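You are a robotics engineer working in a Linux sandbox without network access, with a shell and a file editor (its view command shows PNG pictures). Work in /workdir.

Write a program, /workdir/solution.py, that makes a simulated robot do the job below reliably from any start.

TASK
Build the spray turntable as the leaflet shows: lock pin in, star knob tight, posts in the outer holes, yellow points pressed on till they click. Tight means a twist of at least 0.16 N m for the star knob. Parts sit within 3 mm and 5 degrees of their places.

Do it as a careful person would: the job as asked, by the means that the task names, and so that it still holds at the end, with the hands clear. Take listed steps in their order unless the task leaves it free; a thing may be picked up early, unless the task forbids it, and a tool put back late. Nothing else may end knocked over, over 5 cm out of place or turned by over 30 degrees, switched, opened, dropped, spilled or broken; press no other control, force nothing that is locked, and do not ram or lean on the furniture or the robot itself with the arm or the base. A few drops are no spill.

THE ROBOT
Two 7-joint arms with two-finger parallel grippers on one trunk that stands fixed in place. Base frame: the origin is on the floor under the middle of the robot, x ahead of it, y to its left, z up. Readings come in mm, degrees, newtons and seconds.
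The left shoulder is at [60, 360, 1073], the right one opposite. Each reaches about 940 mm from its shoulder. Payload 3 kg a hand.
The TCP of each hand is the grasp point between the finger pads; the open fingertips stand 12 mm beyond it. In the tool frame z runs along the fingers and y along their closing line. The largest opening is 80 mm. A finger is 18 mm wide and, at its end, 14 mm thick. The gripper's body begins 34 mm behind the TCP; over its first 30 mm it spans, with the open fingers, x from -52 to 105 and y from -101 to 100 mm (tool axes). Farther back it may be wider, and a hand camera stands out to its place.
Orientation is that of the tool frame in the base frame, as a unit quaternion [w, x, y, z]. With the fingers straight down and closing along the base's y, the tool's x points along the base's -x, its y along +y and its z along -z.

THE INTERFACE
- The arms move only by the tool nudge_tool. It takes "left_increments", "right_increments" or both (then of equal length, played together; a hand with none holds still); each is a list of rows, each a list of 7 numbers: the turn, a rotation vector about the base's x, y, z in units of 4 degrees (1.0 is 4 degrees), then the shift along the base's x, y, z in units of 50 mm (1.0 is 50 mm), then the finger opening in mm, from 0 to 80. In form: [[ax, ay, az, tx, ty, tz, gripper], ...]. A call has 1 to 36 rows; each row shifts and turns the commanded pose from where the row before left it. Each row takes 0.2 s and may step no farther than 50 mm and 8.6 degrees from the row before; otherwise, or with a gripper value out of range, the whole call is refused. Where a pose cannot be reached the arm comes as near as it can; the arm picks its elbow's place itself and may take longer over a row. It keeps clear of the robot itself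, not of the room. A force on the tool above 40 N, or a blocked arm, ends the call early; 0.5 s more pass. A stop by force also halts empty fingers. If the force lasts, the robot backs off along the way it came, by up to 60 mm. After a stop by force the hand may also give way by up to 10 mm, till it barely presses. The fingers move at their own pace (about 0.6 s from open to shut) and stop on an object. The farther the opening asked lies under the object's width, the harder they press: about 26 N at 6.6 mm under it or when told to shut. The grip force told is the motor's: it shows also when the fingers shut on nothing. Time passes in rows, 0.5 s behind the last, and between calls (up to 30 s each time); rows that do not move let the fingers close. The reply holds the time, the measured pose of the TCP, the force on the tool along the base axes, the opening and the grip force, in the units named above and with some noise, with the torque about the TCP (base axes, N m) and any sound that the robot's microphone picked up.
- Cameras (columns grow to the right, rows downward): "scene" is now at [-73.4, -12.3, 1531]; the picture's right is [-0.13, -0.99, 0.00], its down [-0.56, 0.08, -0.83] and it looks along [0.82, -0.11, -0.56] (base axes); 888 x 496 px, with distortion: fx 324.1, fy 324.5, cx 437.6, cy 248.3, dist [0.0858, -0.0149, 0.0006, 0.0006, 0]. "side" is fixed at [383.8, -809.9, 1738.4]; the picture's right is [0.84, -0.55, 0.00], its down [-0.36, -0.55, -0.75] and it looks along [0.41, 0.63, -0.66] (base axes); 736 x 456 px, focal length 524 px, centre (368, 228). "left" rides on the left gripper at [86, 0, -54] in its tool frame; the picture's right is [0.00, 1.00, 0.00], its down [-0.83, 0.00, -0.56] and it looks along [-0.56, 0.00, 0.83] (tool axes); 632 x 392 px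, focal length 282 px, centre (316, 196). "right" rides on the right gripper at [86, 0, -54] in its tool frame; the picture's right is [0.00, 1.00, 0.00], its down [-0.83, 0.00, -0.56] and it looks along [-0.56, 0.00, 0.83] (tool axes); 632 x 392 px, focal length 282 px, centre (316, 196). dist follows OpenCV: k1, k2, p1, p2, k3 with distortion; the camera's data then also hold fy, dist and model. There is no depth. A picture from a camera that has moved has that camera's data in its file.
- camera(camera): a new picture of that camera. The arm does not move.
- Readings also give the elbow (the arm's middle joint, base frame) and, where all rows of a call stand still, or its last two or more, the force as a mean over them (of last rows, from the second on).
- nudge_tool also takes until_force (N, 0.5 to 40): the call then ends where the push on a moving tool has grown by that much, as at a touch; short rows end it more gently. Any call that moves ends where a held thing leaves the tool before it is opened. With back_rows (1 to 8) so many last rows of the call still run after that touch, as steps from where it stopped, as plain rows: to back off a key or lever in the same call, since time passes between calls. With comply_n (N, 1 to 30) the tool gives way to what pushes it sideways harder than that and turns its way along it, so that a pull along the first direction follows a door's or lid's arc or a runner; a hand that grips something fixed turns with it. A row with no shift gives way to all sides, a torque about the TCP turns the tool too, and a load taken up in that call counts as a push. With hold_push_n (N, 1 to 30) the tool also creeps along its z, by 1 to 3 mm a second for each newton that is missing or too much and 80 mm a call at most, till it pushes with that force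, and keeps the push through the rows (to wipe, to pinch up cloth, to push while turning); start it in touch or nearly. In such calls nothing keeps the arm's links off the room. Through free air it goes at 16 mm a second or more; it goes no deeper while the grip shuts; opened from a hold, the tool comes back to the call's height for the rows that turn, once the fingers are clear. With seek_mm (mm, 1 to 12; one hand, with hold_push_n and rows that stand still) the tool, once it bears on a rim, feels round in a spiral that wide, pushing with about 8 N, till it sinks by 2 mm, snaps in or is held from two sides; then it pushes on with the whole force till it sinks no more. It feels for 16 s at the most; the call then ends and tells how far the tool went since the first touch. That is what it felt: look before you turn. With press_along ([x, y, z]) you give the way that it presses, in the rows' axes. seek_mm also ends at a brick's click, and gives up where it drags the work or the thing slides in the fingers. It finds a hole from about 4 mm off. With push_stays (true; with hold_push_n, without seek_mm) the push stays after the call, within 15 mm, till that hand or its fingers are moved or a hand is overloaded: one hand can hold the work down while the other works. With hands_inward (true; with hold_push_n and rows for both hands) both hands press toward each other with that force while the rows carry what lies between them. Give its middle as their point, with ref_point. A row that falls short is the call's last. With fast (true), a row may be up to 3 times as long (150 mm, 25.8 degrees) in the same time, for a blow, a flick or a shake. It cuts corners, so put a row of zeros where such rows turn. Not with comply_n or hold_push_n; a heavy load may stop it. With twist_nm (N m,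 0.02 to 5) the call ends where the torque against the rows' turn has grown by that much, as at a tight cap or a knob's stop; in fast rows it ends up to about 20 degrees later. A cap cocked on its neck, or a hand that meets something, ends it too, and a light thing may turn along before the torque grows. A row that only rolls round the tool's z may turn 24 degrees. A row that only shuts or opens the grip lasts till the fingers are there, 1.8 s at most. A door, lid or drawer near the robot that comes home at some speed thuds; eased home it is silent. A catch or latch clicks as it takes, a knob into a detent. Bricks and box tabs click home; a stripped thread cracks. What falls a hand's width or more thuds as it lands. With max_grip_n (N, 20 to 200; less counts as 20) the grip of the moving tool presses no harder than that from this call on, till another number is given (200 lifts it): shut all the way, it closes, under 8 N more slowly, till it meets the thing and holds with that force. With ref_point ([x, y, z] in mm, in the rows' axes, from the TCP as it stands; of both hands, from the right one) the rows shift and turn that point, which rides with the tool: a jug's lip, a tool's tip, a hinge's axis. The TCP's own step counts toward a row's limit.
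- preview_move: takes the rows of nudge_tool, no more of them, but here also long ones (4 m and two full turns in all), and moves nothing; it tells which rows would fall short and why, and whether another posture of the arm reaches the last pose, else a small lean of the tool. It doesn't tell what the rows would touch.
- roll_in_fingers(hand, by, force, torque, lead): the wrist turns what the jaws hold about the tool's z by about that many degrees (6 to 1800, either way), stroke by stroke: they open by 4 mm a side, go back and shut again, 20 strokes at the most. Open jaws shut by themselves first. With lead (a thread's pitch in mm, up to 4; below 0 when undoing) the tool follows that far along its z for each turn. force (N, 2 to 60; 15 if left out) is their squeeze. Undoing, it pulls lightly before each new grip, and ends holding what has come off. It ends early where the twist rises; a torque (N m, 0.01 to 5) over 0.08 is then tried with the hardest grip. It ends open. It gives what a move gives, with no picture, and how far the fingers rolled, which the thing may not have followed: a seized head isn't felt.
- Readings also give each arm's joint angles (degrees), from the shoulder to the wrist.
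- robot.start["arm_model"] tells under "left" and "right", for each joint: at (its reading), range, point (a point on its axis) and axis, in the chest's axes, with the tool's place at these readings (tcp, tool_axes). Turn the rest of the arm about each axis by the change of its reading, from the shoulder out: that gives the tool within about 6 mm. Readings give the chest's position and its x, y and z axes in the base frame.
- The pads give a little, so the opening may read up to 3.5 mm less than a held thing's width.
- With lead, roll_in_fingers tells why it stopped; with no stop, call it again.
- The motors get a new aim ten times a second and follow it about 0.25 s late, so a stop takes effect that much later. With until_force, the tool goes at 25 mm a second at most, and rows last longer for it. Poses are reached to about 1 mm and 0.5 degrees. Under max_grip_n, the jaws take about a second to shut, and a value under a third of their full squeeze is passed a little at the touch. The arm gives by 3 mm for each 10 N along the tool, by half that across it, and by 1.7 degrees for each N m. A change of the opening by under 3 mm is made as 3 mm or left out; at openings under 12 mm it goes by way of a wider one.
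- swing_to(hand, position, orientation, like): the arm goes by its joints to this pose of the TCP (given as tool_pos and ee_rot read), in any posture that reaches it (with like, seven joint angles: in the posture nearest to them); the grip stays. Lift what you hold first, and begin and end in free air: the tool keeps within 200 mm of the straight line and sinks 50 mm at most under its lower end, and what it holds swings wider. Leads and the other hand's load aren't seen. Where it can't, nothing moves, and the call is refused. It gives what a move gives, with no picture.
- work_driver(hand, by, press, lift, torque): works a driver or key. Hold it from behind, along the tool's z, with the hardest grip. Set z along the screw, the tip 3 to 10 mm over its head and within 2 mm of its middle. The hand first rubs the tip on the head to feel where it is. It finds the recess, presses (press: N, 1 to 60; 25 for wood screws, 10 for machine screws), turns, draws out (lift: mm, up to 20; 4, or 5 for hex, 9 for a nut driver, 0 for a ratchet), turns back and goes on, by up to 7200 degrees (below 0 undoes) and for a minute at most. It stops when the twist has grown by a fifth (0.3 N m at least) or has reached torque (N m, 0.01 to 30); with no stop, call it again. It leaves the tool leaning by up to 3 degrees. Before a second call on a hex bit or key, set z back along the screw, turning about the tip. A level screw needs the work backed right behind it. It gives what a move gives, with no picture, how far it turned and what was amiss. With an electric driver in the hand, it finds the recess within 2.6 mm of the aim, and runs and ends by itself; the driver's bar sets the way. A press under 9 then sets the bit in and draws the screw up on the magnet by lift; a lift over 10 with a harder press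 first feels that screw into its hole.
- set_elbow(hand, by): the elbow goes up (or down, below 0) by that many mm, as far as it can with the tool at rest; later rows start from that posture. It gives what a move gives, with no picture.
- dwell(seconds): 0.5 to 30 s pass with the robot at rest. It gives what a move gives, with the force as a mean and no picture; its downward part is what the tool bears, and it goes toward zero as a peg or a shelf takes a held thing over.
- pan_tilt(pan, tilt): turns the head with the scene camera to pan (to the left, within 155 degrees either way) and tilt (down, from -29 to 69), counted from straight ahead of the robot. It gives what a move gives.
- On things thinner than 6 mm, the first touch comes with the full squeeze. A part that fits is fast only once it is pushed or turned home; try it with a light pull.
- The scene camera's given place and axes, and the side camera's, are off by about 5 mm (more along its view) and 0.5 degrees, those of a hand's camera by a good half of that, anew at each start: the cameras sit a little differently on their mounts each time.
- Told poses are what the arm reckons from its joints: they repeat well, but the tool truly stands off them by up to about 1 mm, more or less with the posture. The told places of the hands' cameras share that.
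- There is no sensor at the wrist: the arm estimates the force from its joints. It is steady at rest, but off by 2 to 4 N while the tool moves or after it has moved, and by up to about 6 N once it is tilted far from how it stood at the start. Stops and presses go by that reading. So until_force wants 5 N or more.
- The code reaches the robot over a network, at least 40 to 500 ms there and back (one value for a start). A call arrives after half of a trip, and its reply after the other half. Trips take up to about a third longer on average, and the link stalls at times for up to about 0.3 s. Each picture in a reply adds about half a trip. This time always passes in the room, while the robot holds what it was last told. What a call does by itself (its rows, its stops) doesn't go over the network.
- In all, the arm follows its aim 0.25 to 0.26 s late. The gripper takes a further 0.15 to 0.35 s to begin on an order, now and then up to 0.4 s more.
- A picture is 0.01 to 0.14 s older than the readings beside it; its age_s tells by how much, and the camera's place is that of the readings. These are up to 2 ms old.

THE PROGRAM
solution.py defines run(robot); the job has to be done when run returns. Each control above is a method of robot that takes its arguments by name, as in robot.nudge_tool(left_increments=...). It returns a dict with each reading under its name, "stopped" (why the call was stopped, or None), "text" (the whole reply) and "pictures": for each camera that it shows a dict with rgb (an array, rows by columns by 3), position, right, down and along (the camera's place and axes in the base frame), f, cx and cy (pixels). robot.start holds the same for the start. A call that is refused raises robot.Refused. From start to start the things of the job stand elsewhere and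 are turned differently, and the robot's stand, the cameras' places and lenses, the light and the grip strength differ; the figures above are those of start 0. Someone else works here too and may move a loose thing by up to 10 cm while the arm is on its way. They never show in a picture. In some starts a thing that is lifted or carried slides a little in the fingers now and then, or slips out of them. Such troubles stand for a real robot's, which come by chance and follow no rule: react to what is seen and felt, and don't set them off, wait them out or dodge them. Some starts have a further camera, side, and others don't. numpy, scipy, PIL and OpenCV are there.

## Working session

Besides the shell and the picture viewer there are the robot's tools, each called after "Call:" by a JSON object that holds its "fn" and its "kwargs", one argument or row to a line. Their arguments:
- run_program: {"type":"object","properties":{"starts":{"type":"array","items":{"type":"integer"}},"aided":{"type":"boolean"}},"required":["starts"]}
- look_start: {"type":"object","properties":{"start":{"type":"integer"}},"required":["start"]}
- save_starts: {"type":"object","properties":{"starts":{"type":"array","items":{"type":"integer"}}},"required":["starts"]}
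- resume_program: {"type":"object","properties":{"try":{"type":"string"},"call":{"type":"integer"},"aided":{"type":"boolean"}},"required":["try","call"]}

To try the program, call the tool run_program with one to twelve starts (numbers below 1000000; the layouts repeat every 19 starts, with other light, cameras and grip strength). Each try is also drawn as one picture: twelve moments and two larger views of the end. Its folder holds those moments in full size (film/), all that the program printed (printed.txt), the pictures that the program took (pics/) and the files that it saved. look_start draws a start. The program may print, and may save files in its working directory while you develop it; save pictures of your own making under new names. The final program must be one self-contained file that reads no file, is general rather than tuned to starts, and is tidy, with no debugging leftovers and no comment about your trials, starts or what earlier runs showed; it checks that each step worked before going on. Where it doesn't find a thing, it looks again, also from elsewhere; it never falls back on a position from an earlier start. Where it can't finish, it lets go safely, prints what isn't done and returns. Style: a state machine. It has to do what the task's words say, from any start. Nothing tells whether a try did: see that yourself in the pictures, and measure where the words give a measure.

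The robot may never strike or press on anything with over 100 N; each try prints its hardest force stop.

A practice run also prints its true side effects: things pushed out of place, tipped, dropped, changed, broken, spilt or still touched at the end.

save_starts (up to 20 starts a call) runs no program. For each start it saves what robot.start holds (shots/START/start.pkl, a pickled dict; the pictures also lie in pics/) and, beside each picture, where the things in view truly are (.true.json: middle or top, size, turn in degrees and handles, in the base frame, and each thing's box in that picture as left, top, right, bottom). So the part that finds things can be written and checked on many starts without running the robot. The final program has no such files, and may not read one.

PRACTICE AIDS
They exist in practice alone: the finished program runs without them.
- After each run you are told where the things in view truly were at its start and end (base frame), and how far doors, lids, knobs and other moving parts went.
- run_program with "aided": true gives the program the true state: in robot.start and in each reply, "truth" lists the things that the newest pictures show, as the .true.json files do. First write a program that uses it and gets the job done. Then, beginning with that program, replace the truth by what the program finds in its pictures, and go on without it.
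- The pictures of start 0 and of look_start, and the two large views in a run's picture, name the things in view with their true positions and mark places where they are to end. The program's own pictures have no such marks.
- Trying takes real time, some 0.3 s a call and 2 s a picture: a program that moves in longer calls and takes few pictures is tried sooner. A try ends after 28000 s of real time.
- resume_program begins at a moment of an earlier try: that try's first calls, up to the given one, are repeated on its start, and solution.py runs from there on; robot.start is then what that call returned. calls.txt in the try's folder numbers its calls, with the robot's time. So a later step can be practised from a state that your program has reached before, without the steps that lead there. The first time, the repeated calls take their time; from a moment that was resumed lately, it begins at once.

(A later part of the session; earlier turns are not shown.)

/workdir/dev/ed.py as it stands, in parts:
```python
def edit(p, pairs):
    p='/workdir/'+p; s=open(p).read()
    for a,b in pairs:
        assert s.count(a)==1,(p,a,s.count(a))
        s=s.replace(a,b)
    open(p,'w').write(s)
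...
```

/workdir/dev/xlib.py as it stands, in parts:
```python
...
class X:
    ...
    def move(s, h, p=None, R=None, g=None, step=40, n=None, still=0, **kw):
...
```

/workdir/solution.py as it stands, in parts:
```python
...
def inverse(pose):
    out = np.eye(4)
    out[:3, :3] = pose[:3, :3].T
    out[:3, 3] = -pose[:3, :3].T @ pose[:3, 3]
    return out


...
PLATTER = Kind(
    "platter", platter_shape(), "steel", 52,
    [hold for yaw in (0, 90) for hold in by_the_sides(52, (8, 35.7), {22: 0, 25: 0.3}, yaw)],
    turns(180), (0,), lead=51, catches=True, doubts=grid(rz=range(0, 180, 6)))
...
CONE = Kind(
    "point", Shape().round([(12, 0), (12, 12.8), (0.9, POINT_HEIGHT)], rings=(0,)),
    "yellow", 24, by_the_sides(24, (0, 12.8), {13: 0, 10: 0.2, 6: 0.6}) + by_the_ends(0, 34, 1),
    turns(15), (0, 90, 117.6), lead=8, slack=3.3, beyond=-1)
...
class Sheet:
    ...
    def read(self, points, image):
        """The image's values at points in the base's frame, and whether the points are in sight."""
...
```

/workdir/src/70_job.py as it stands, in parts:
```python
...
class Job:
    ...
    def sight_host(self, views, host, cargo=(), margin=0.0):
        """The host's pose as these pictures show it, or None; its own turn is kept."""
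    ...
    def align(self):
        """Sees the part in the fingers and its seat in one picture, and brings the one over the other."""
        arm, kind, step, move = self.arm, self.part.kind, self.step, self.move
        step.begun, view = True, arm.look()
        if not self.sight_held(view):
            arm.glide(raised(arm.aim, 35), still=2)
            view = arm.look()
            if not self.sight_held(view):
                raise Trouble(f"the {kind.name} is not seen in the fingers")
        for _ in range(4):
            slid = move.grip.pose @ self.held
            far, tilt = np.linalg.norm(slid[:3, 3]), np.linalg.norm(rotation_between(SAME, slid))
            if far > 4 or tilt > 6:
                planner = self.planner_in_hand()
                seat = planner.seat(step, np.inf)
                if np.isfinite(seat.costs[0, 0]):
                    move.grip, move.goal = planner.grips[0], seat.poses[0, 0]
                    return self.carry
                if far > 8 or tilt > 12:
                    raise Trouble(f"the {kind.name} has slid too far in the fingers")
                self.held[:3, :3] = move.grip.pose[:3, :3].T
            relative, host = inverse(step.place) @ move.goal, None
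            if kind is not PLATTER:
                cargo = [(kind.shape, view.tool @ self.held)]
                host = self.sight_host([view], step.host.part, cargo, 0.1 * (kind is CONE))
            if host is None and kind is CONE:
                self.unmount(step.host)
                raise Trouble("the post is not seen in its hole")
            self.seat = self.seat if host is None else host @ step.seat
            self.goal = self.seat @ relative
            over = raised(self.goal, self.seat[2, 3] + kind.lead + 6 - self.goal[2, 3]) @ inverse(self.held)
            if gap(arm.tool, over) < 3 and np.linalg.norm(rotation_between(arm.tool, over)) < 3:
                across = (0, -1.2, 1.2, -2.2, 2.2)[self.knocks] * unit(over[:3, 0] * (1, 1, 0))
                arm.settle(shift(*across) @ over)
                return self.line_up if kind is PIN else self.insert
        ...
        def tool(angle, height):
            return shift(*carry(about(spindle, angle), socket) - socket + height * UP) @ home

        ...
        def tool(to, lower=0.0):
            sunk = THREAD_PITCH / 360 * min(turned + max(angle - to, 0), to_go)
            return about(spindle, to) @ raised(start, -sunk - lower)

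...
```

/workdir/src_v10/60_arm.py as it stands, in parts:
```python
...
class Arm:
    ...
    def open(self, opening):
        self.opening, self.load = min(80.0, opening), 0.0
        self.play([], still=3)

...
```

View /tmp/m128.png

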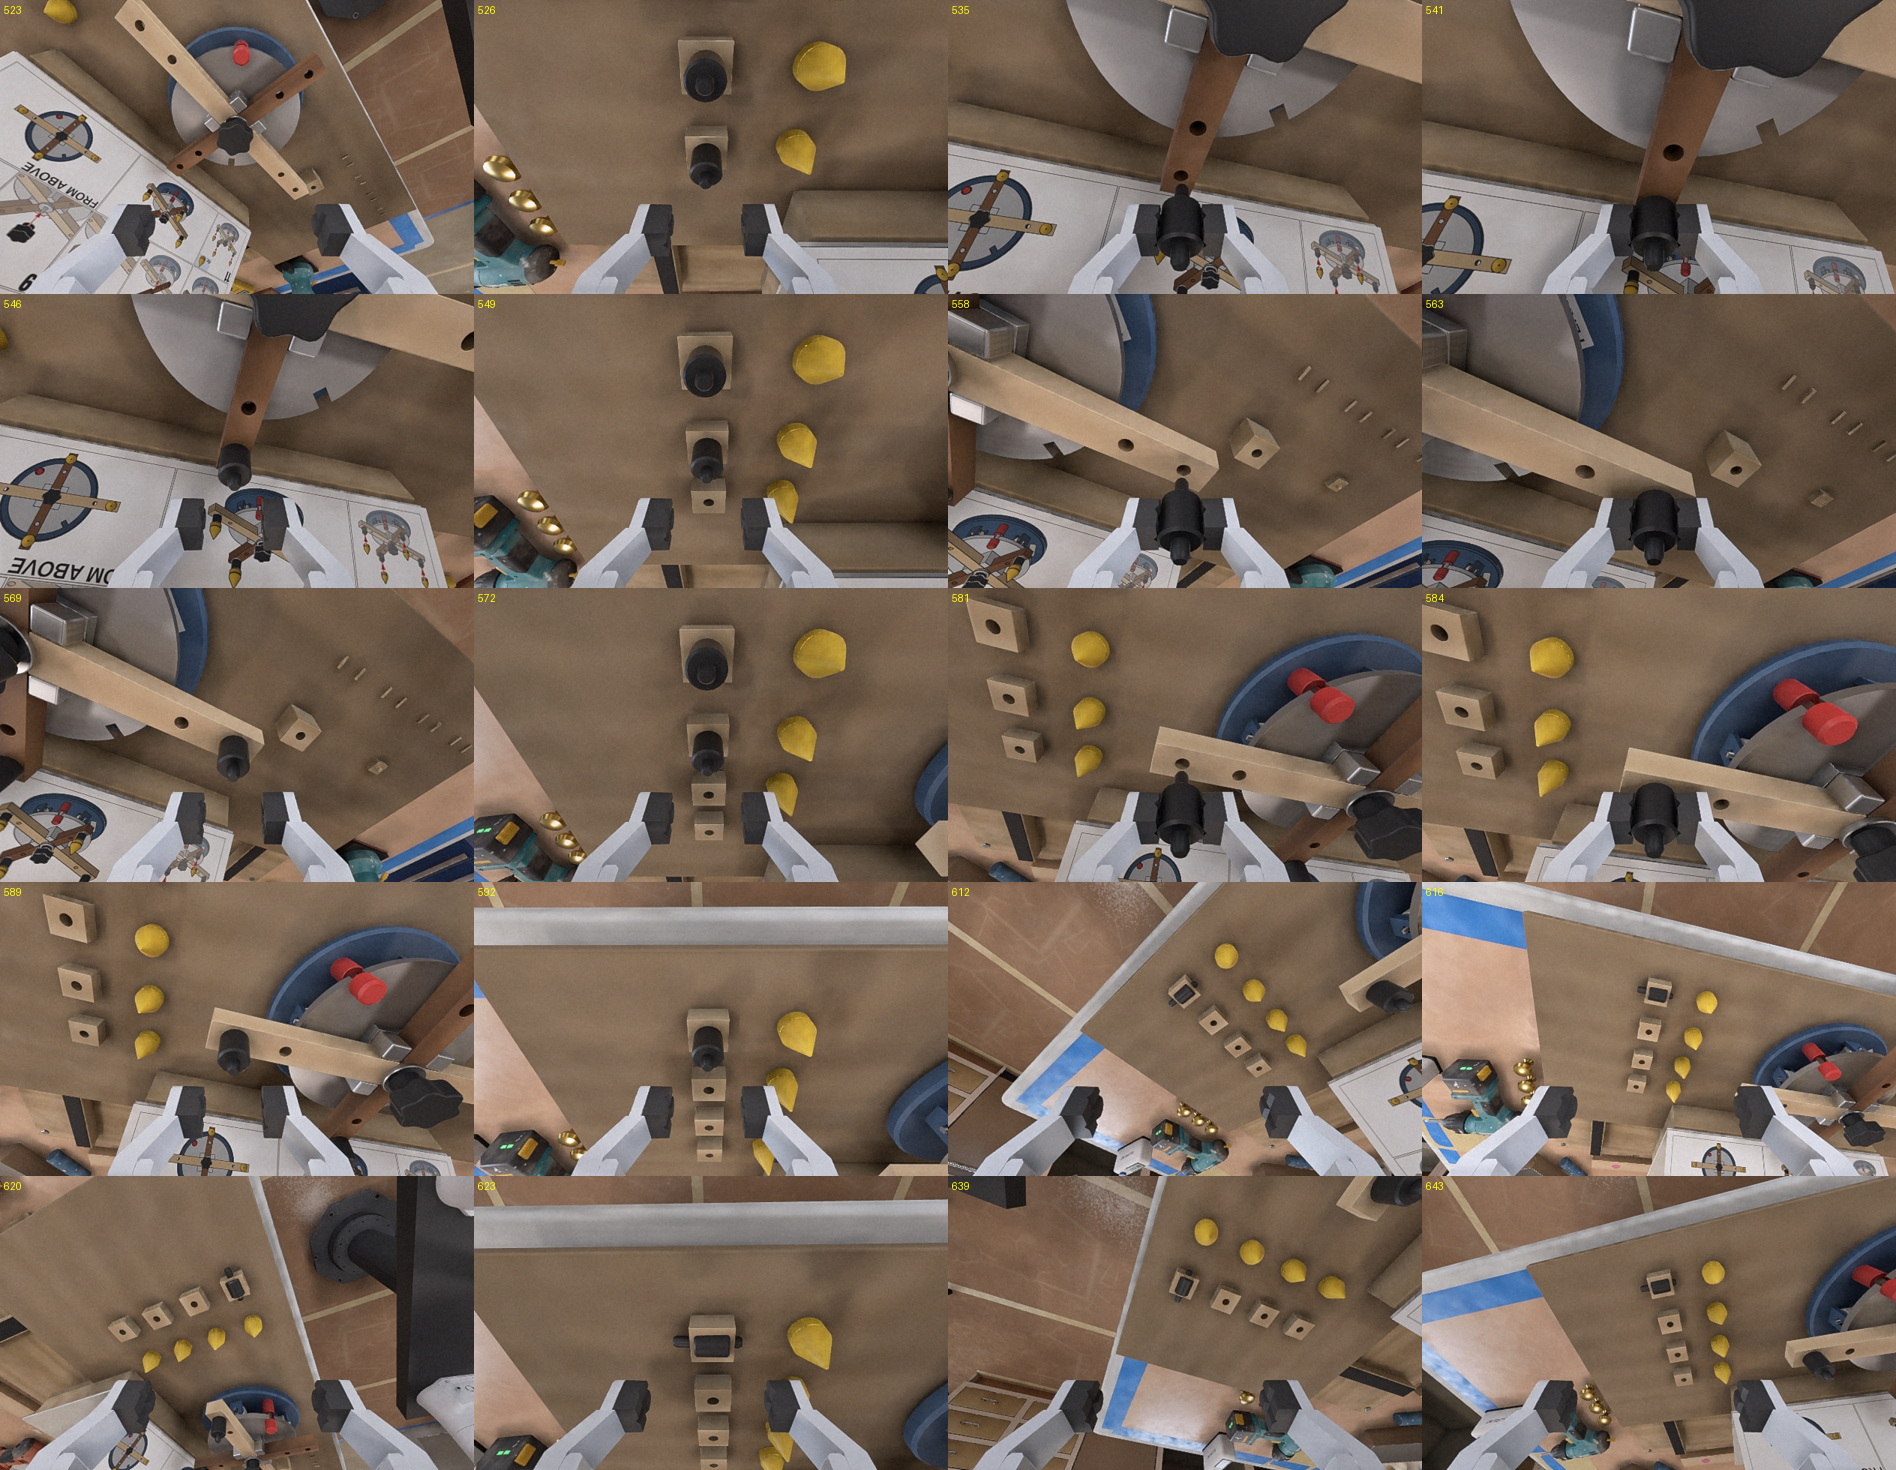

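```bash
cd /workdir && python3 - <<'EOF'
from PIL import Image, ImageDraw
import glob,os
starts=[122,123,124,126,127,129,130,131,132,133,134]
W,H=474,294
im=Image.new('RGB',(W*4,H*3))
for i,s in enumerate(starts):
    ps=sorted(glob.glob(f'runs/046_start{s}/pics/*.png'),key=lambda p:int(os.path.basename(p).split('_')[0]))
    p=Image.open(ps[-2]).convert('RGB').crop((100,0,532,268)).resize((W,H))
    ImageDraw.Draw(p).text((4,4),f'{s} {os.path.basename(ps[-2])}',fill=(255,255,0))
    im.paste(p,((i%4)*W,(i//4)*H))
im.save('/tmp/ends.png')
ps=sorted(glob.glob('runs/046_start123/pics/*.png'),key=lambda p:int(os.path.basename(p).split('_')[0]))
ps=ps[-64:]
W,H=237,147
im=Image.new('RGB',(W*8,H*8))
for i,f in enumerate(ps):
    p=Image.open(f).convert('RGB').resize((W,H))
    ImageDraw.Draw(p).text((4,4),os.path.basename(f),fill=(255,255,0))
    im.paste(p,((i%8)*W,(i//8)*H))
im.save('/tmp/m123.png')
EOF
```

```text
(no output)
```

View /tmp/ends.png

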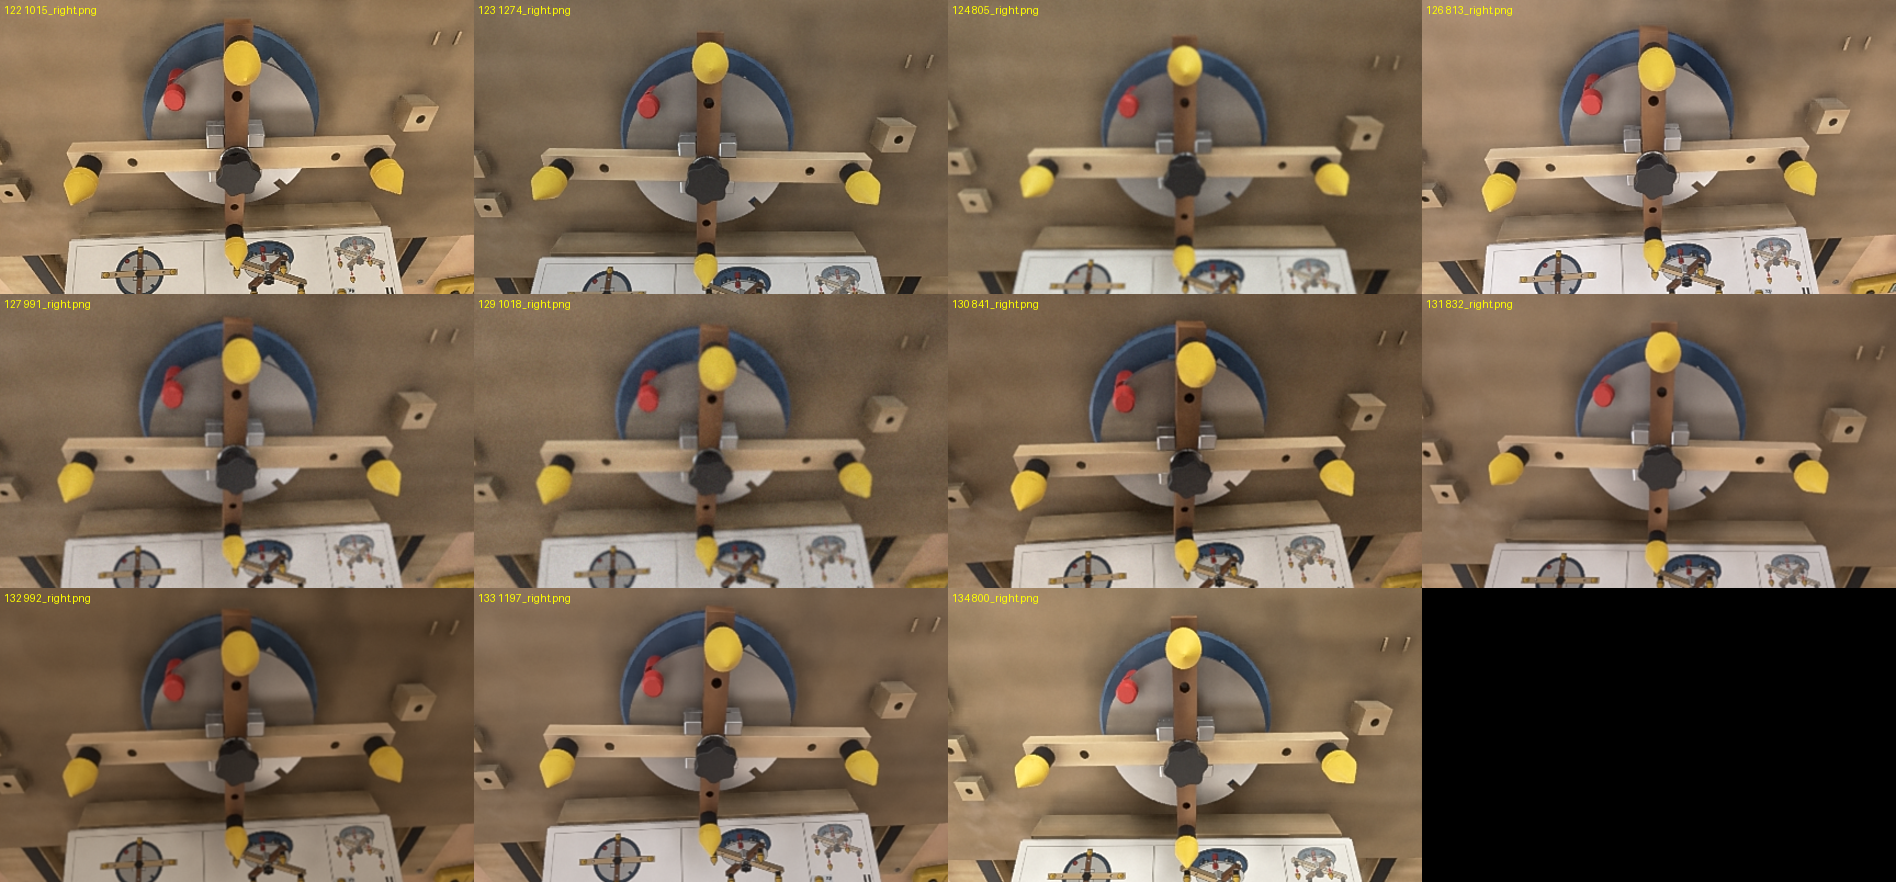

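View /tmp/m123.png

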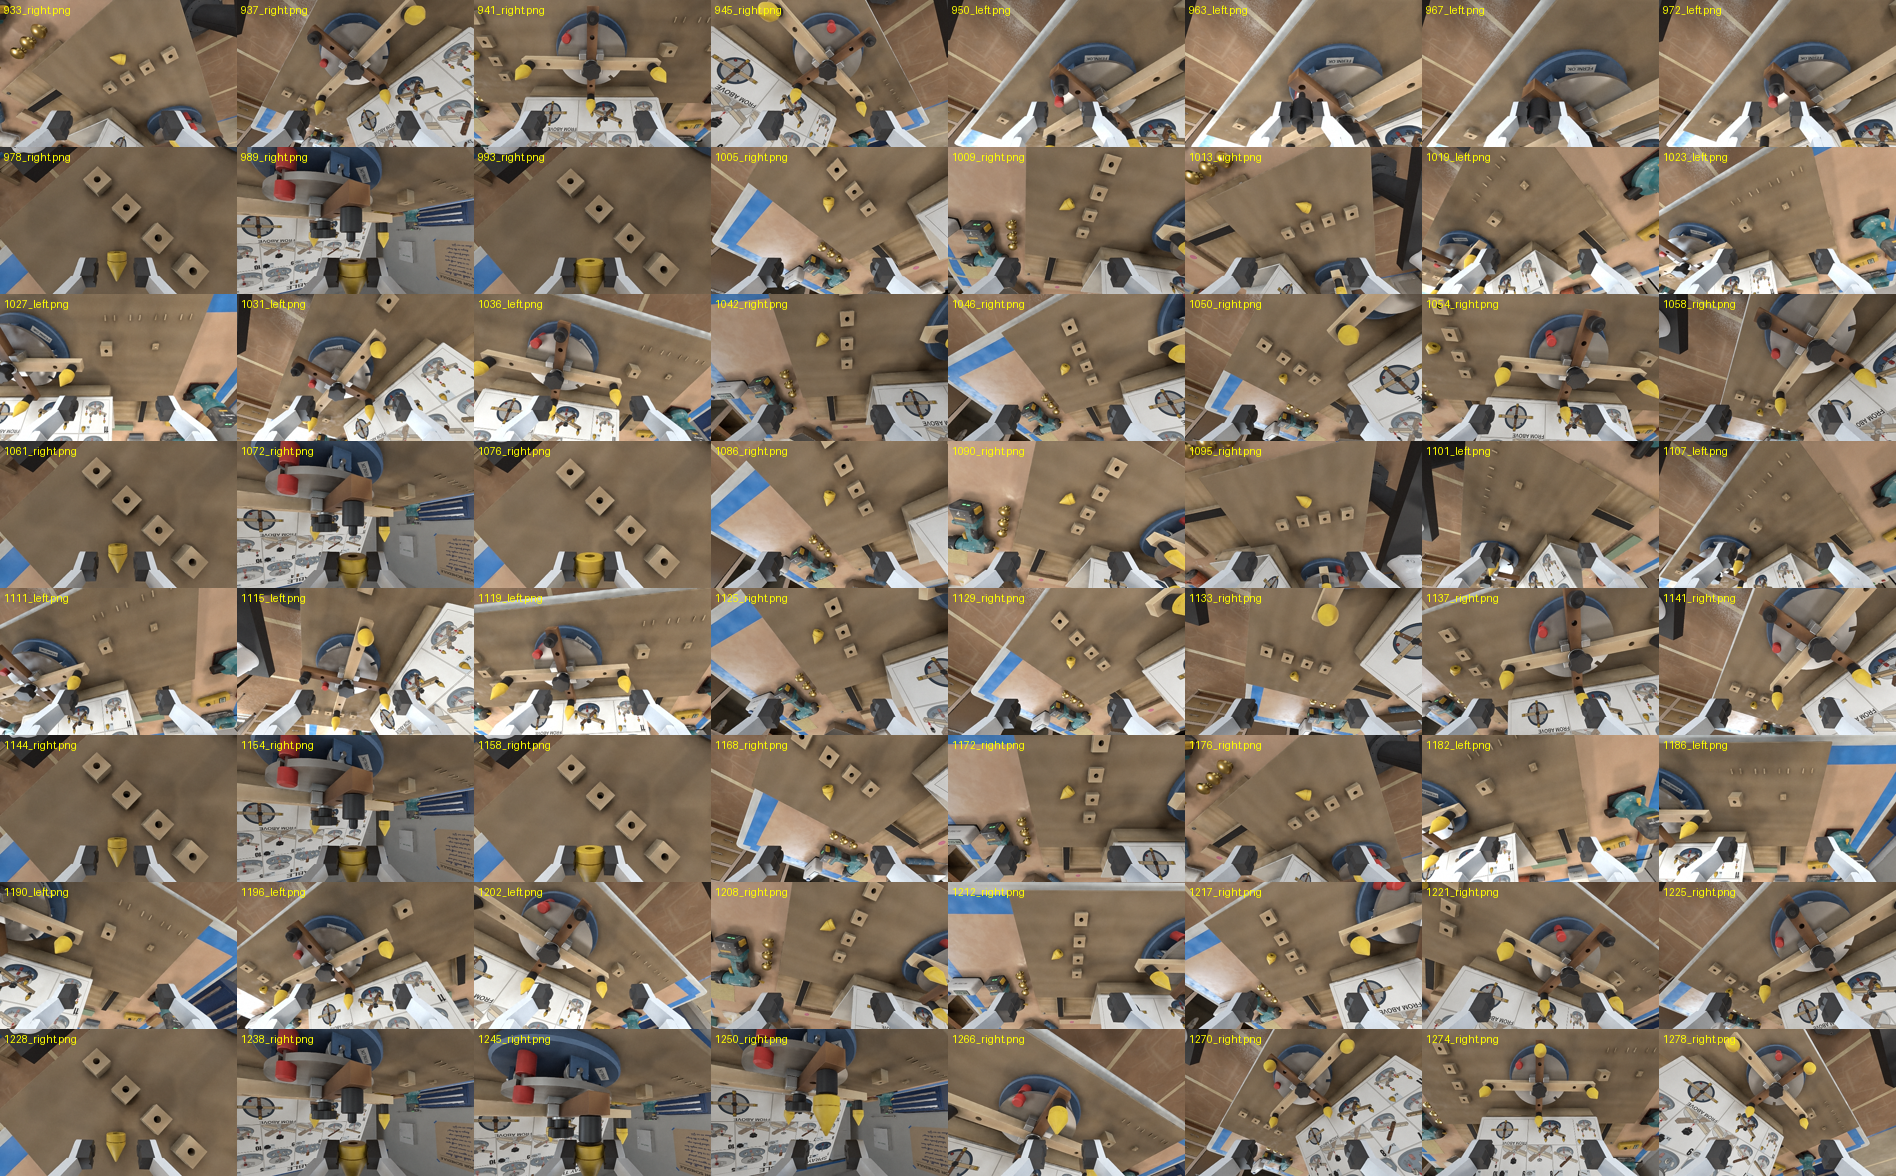

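```bash
cd /workdir && python3 - <<'EOF'
from PIL import Image, ImageDraw
import glob,os
def pics(s): return sorted(glob.glob(f'runs/046_start{s}/pics/*.png'),key=lambda p:int(os.path.basename(p).split('_')[0]))
def num(p): return int(os.path.basename(p).split('_')[0])
def sheet(ps,out,cols=8,W=237,H=147):
    im=Image.new('RGB',(W*cols,H*((len(ps)+cols-1)//cols)))
    for i,f in enumerate(ps):
        p=Image.open(f).convert('RGB').resize((W,H))
        ImageDraw.Draw(p).text((4,4),os.path.basename(f),fill=(255,255,0))
        im.paste(p,((i%cols)*W,(i//cols)*H))
    im.save(out)
sheet([p for p in pics(128) if 643<num(p)<930][:56],'/tmp/a.png')
a=[p for p in pics(123) if 640<num(p)<800][:24]; b=[p for p in pics(124) if 635<num(p)<790][:24]
sheet(a+b,'/tmp/b.png')
EOF
```

```text
(no output)
```

View /tmp/a.png

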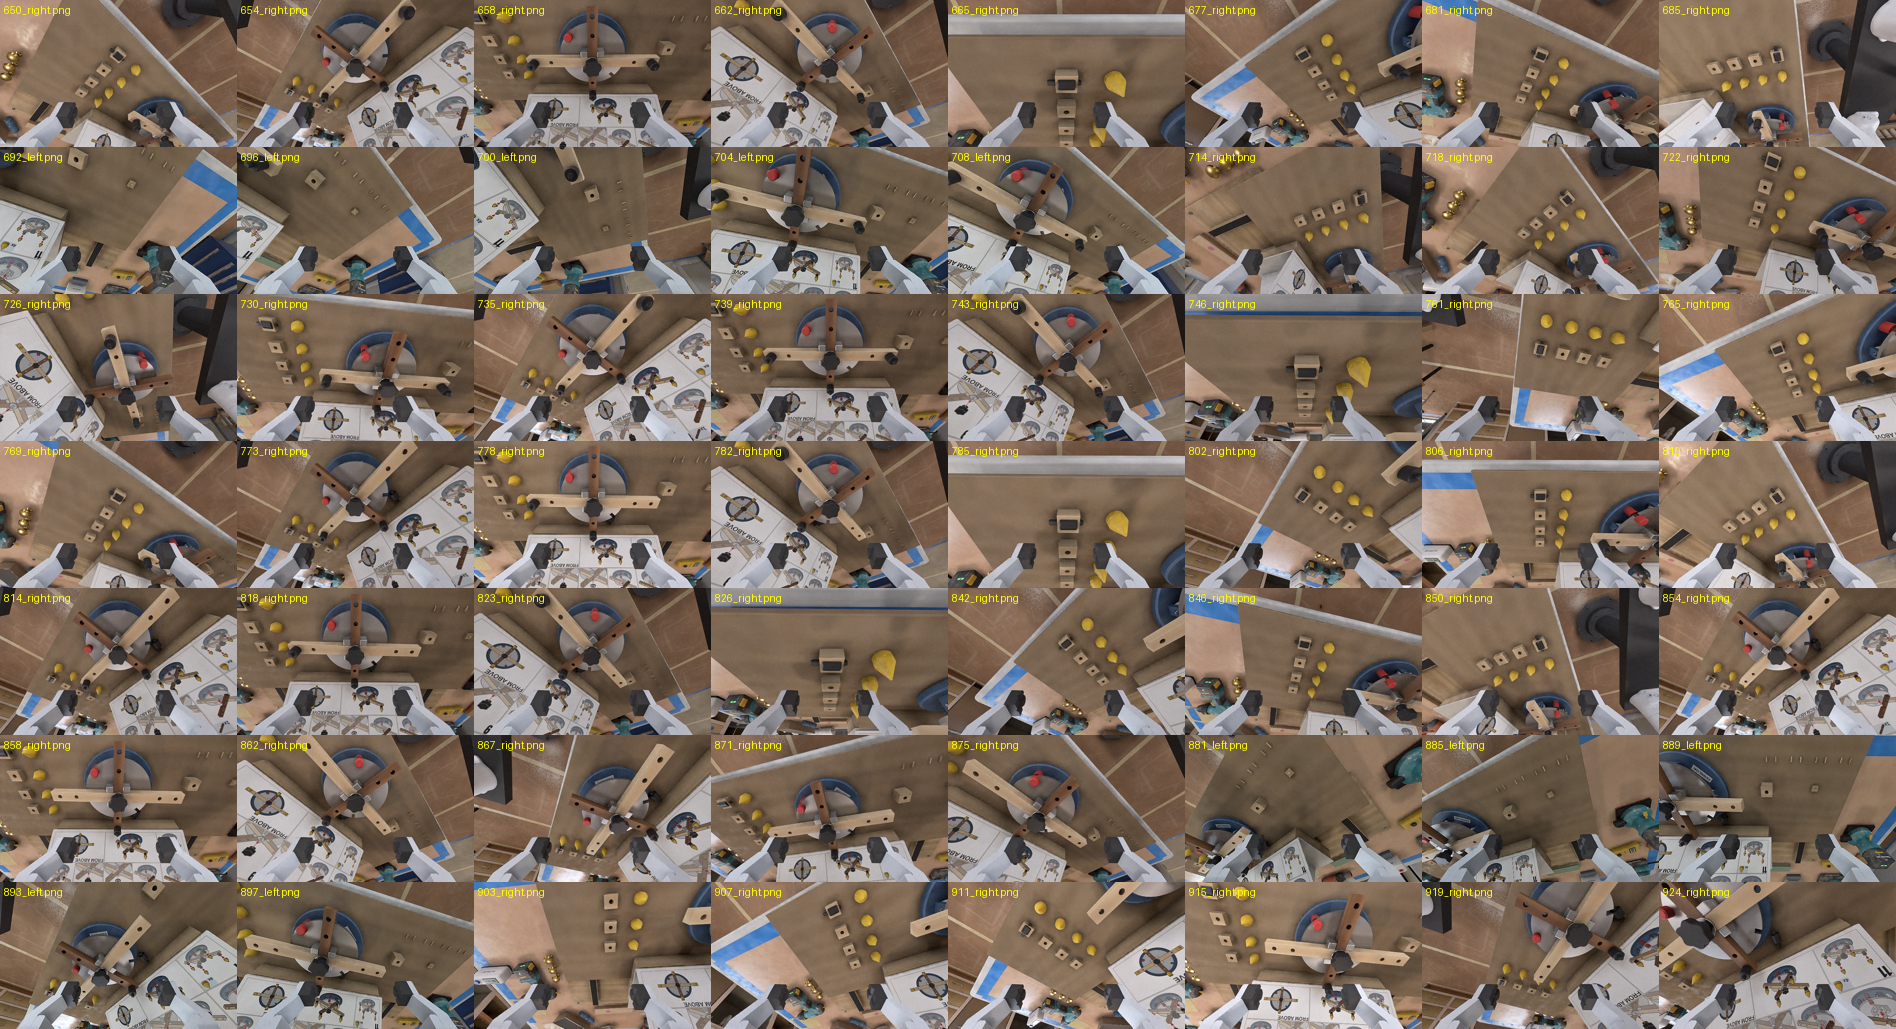

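View /tmp/b.png

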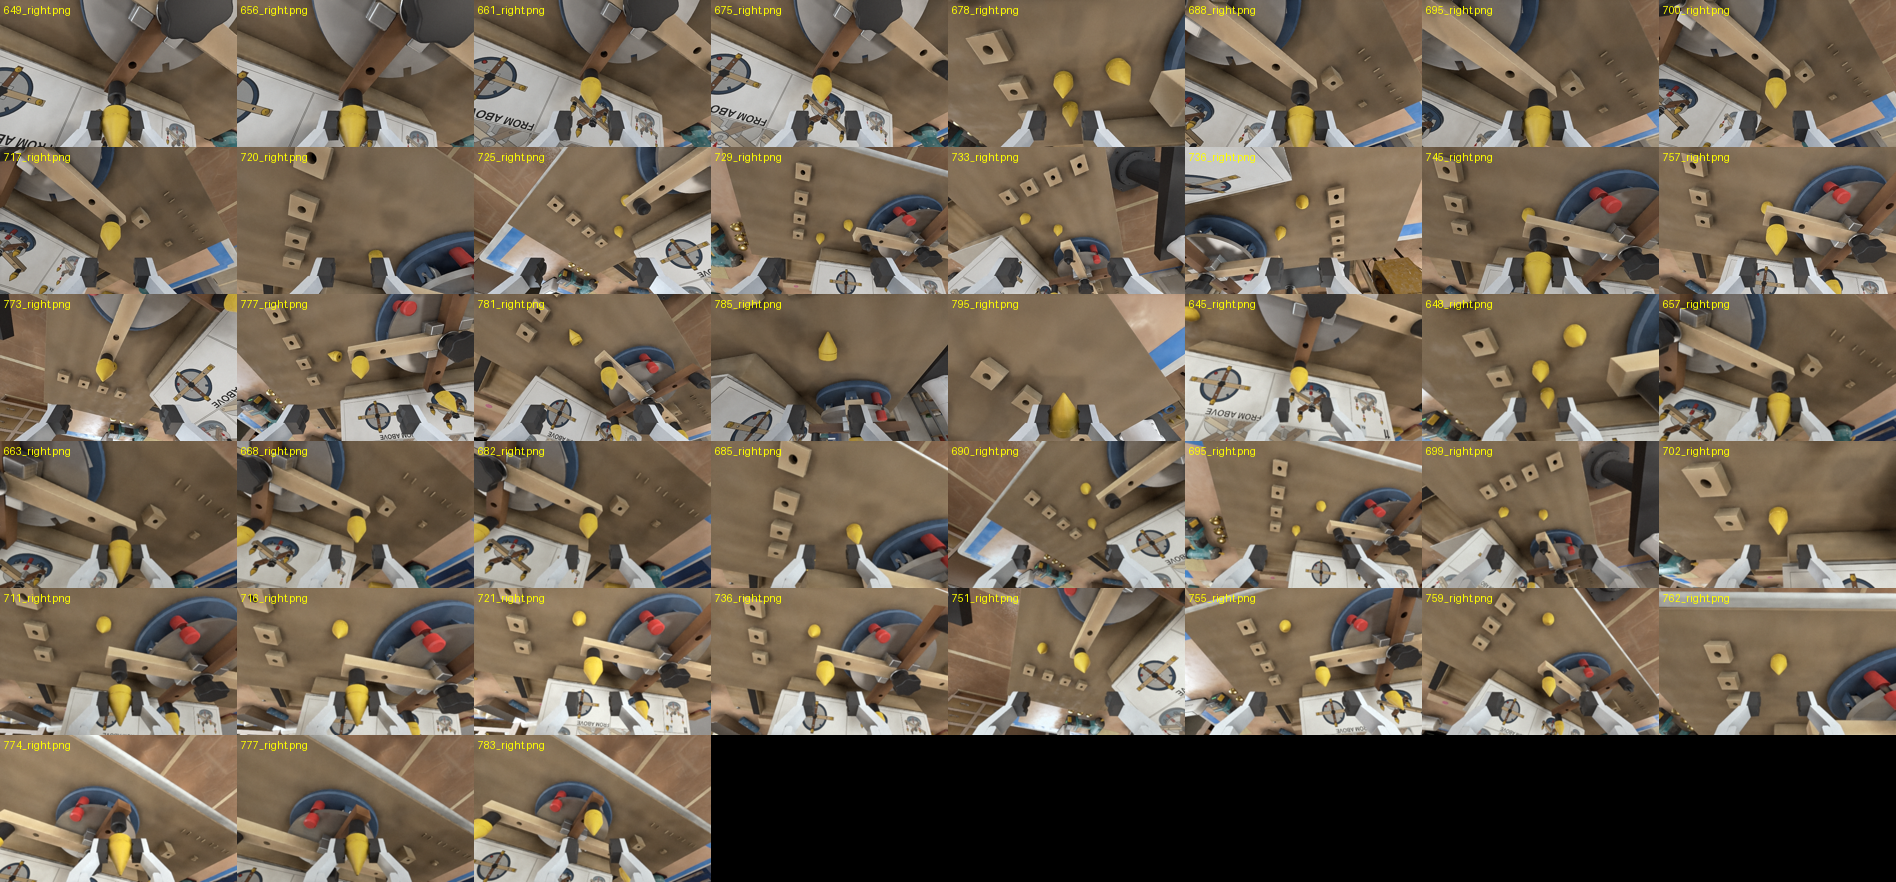

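```bash
cd /workdir && cp -r src src_v11 && cp solution.py solution_046.bak && python3 - <<'EOF'
exec(open('dev/ed.py').read())
edit('src/70_job.py',[
('''        """Sees the part in the fingers and its seat in one picture, and brings the one over the other."""
''','''        """Sees the part in the fingers and its seat in one picture, and brings the one over the other.

        A point's post is doubted on sight alone only once, and only from above, where it shows best.
        """
'''),
("""            relative, host = inverse(step.place) @ move.goal, None
            if kind is not PLATTER:
                cargo = [(kind.shape, view.tool @ self.held)]
                host = self.sight_host([view], step.host.part, cargo, 0.1 * (kind is CONE))
            if host is None and kind is CONE:
""","""            relative, host = inverse(step.place) @ move.goal, None
            wary = kind is CONE and step.host.tries < 2 and view.tool[2, 2] < -0.7
            if kind is not PLATTER:
                host = self.sight_host([view], step.host.part, [(kind.shape, view.tool @ self.held)], 0.1 * wary)
            if host is None and kind is CONE and (wary or self.knocks):
"""),
])
EOF
python3 dev/build.py final; awk 'length>120 {print FNR": "$0}' solution.py; diff solution_046.bak solution.py; grep -n -E "open\(|pickle|truth|RESUME|np\.save|imwrite" solution.py | grep -v "arm.open\|def open"; python3 -c "import solution"
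```

```text
2289 lines
1963c1963,1966
<         """Sees the part in the fingers and its seat in one picture, and brings the one over the other."""
---
>         """Sees the part in the fingers and its seat in one picture, and brings the one over the other.
> 
>         A point's post is doubted on sight alone only once, and only from above, where it shows best.
>         """
1983a1987
>             wary = kind is CONE and step.host.tries < 2 and view.tool[2, 2] < -0.7
1985,1987c1989,1990
<                 cargo = [(kind.shape, view.tool @ self.held)]
<                 host = self.sight_host([view], step.host.part, cargo, 0.1 * (kind is CONE))
<             if host is None and kind is CONE:
---
>                 host = self.sight_host([view], step.host.part, [(kind.shape, view.tool @ self.held)], 0.1 * wary)
>             if host is None and kind is CONE and (wary or self.knocks):
```

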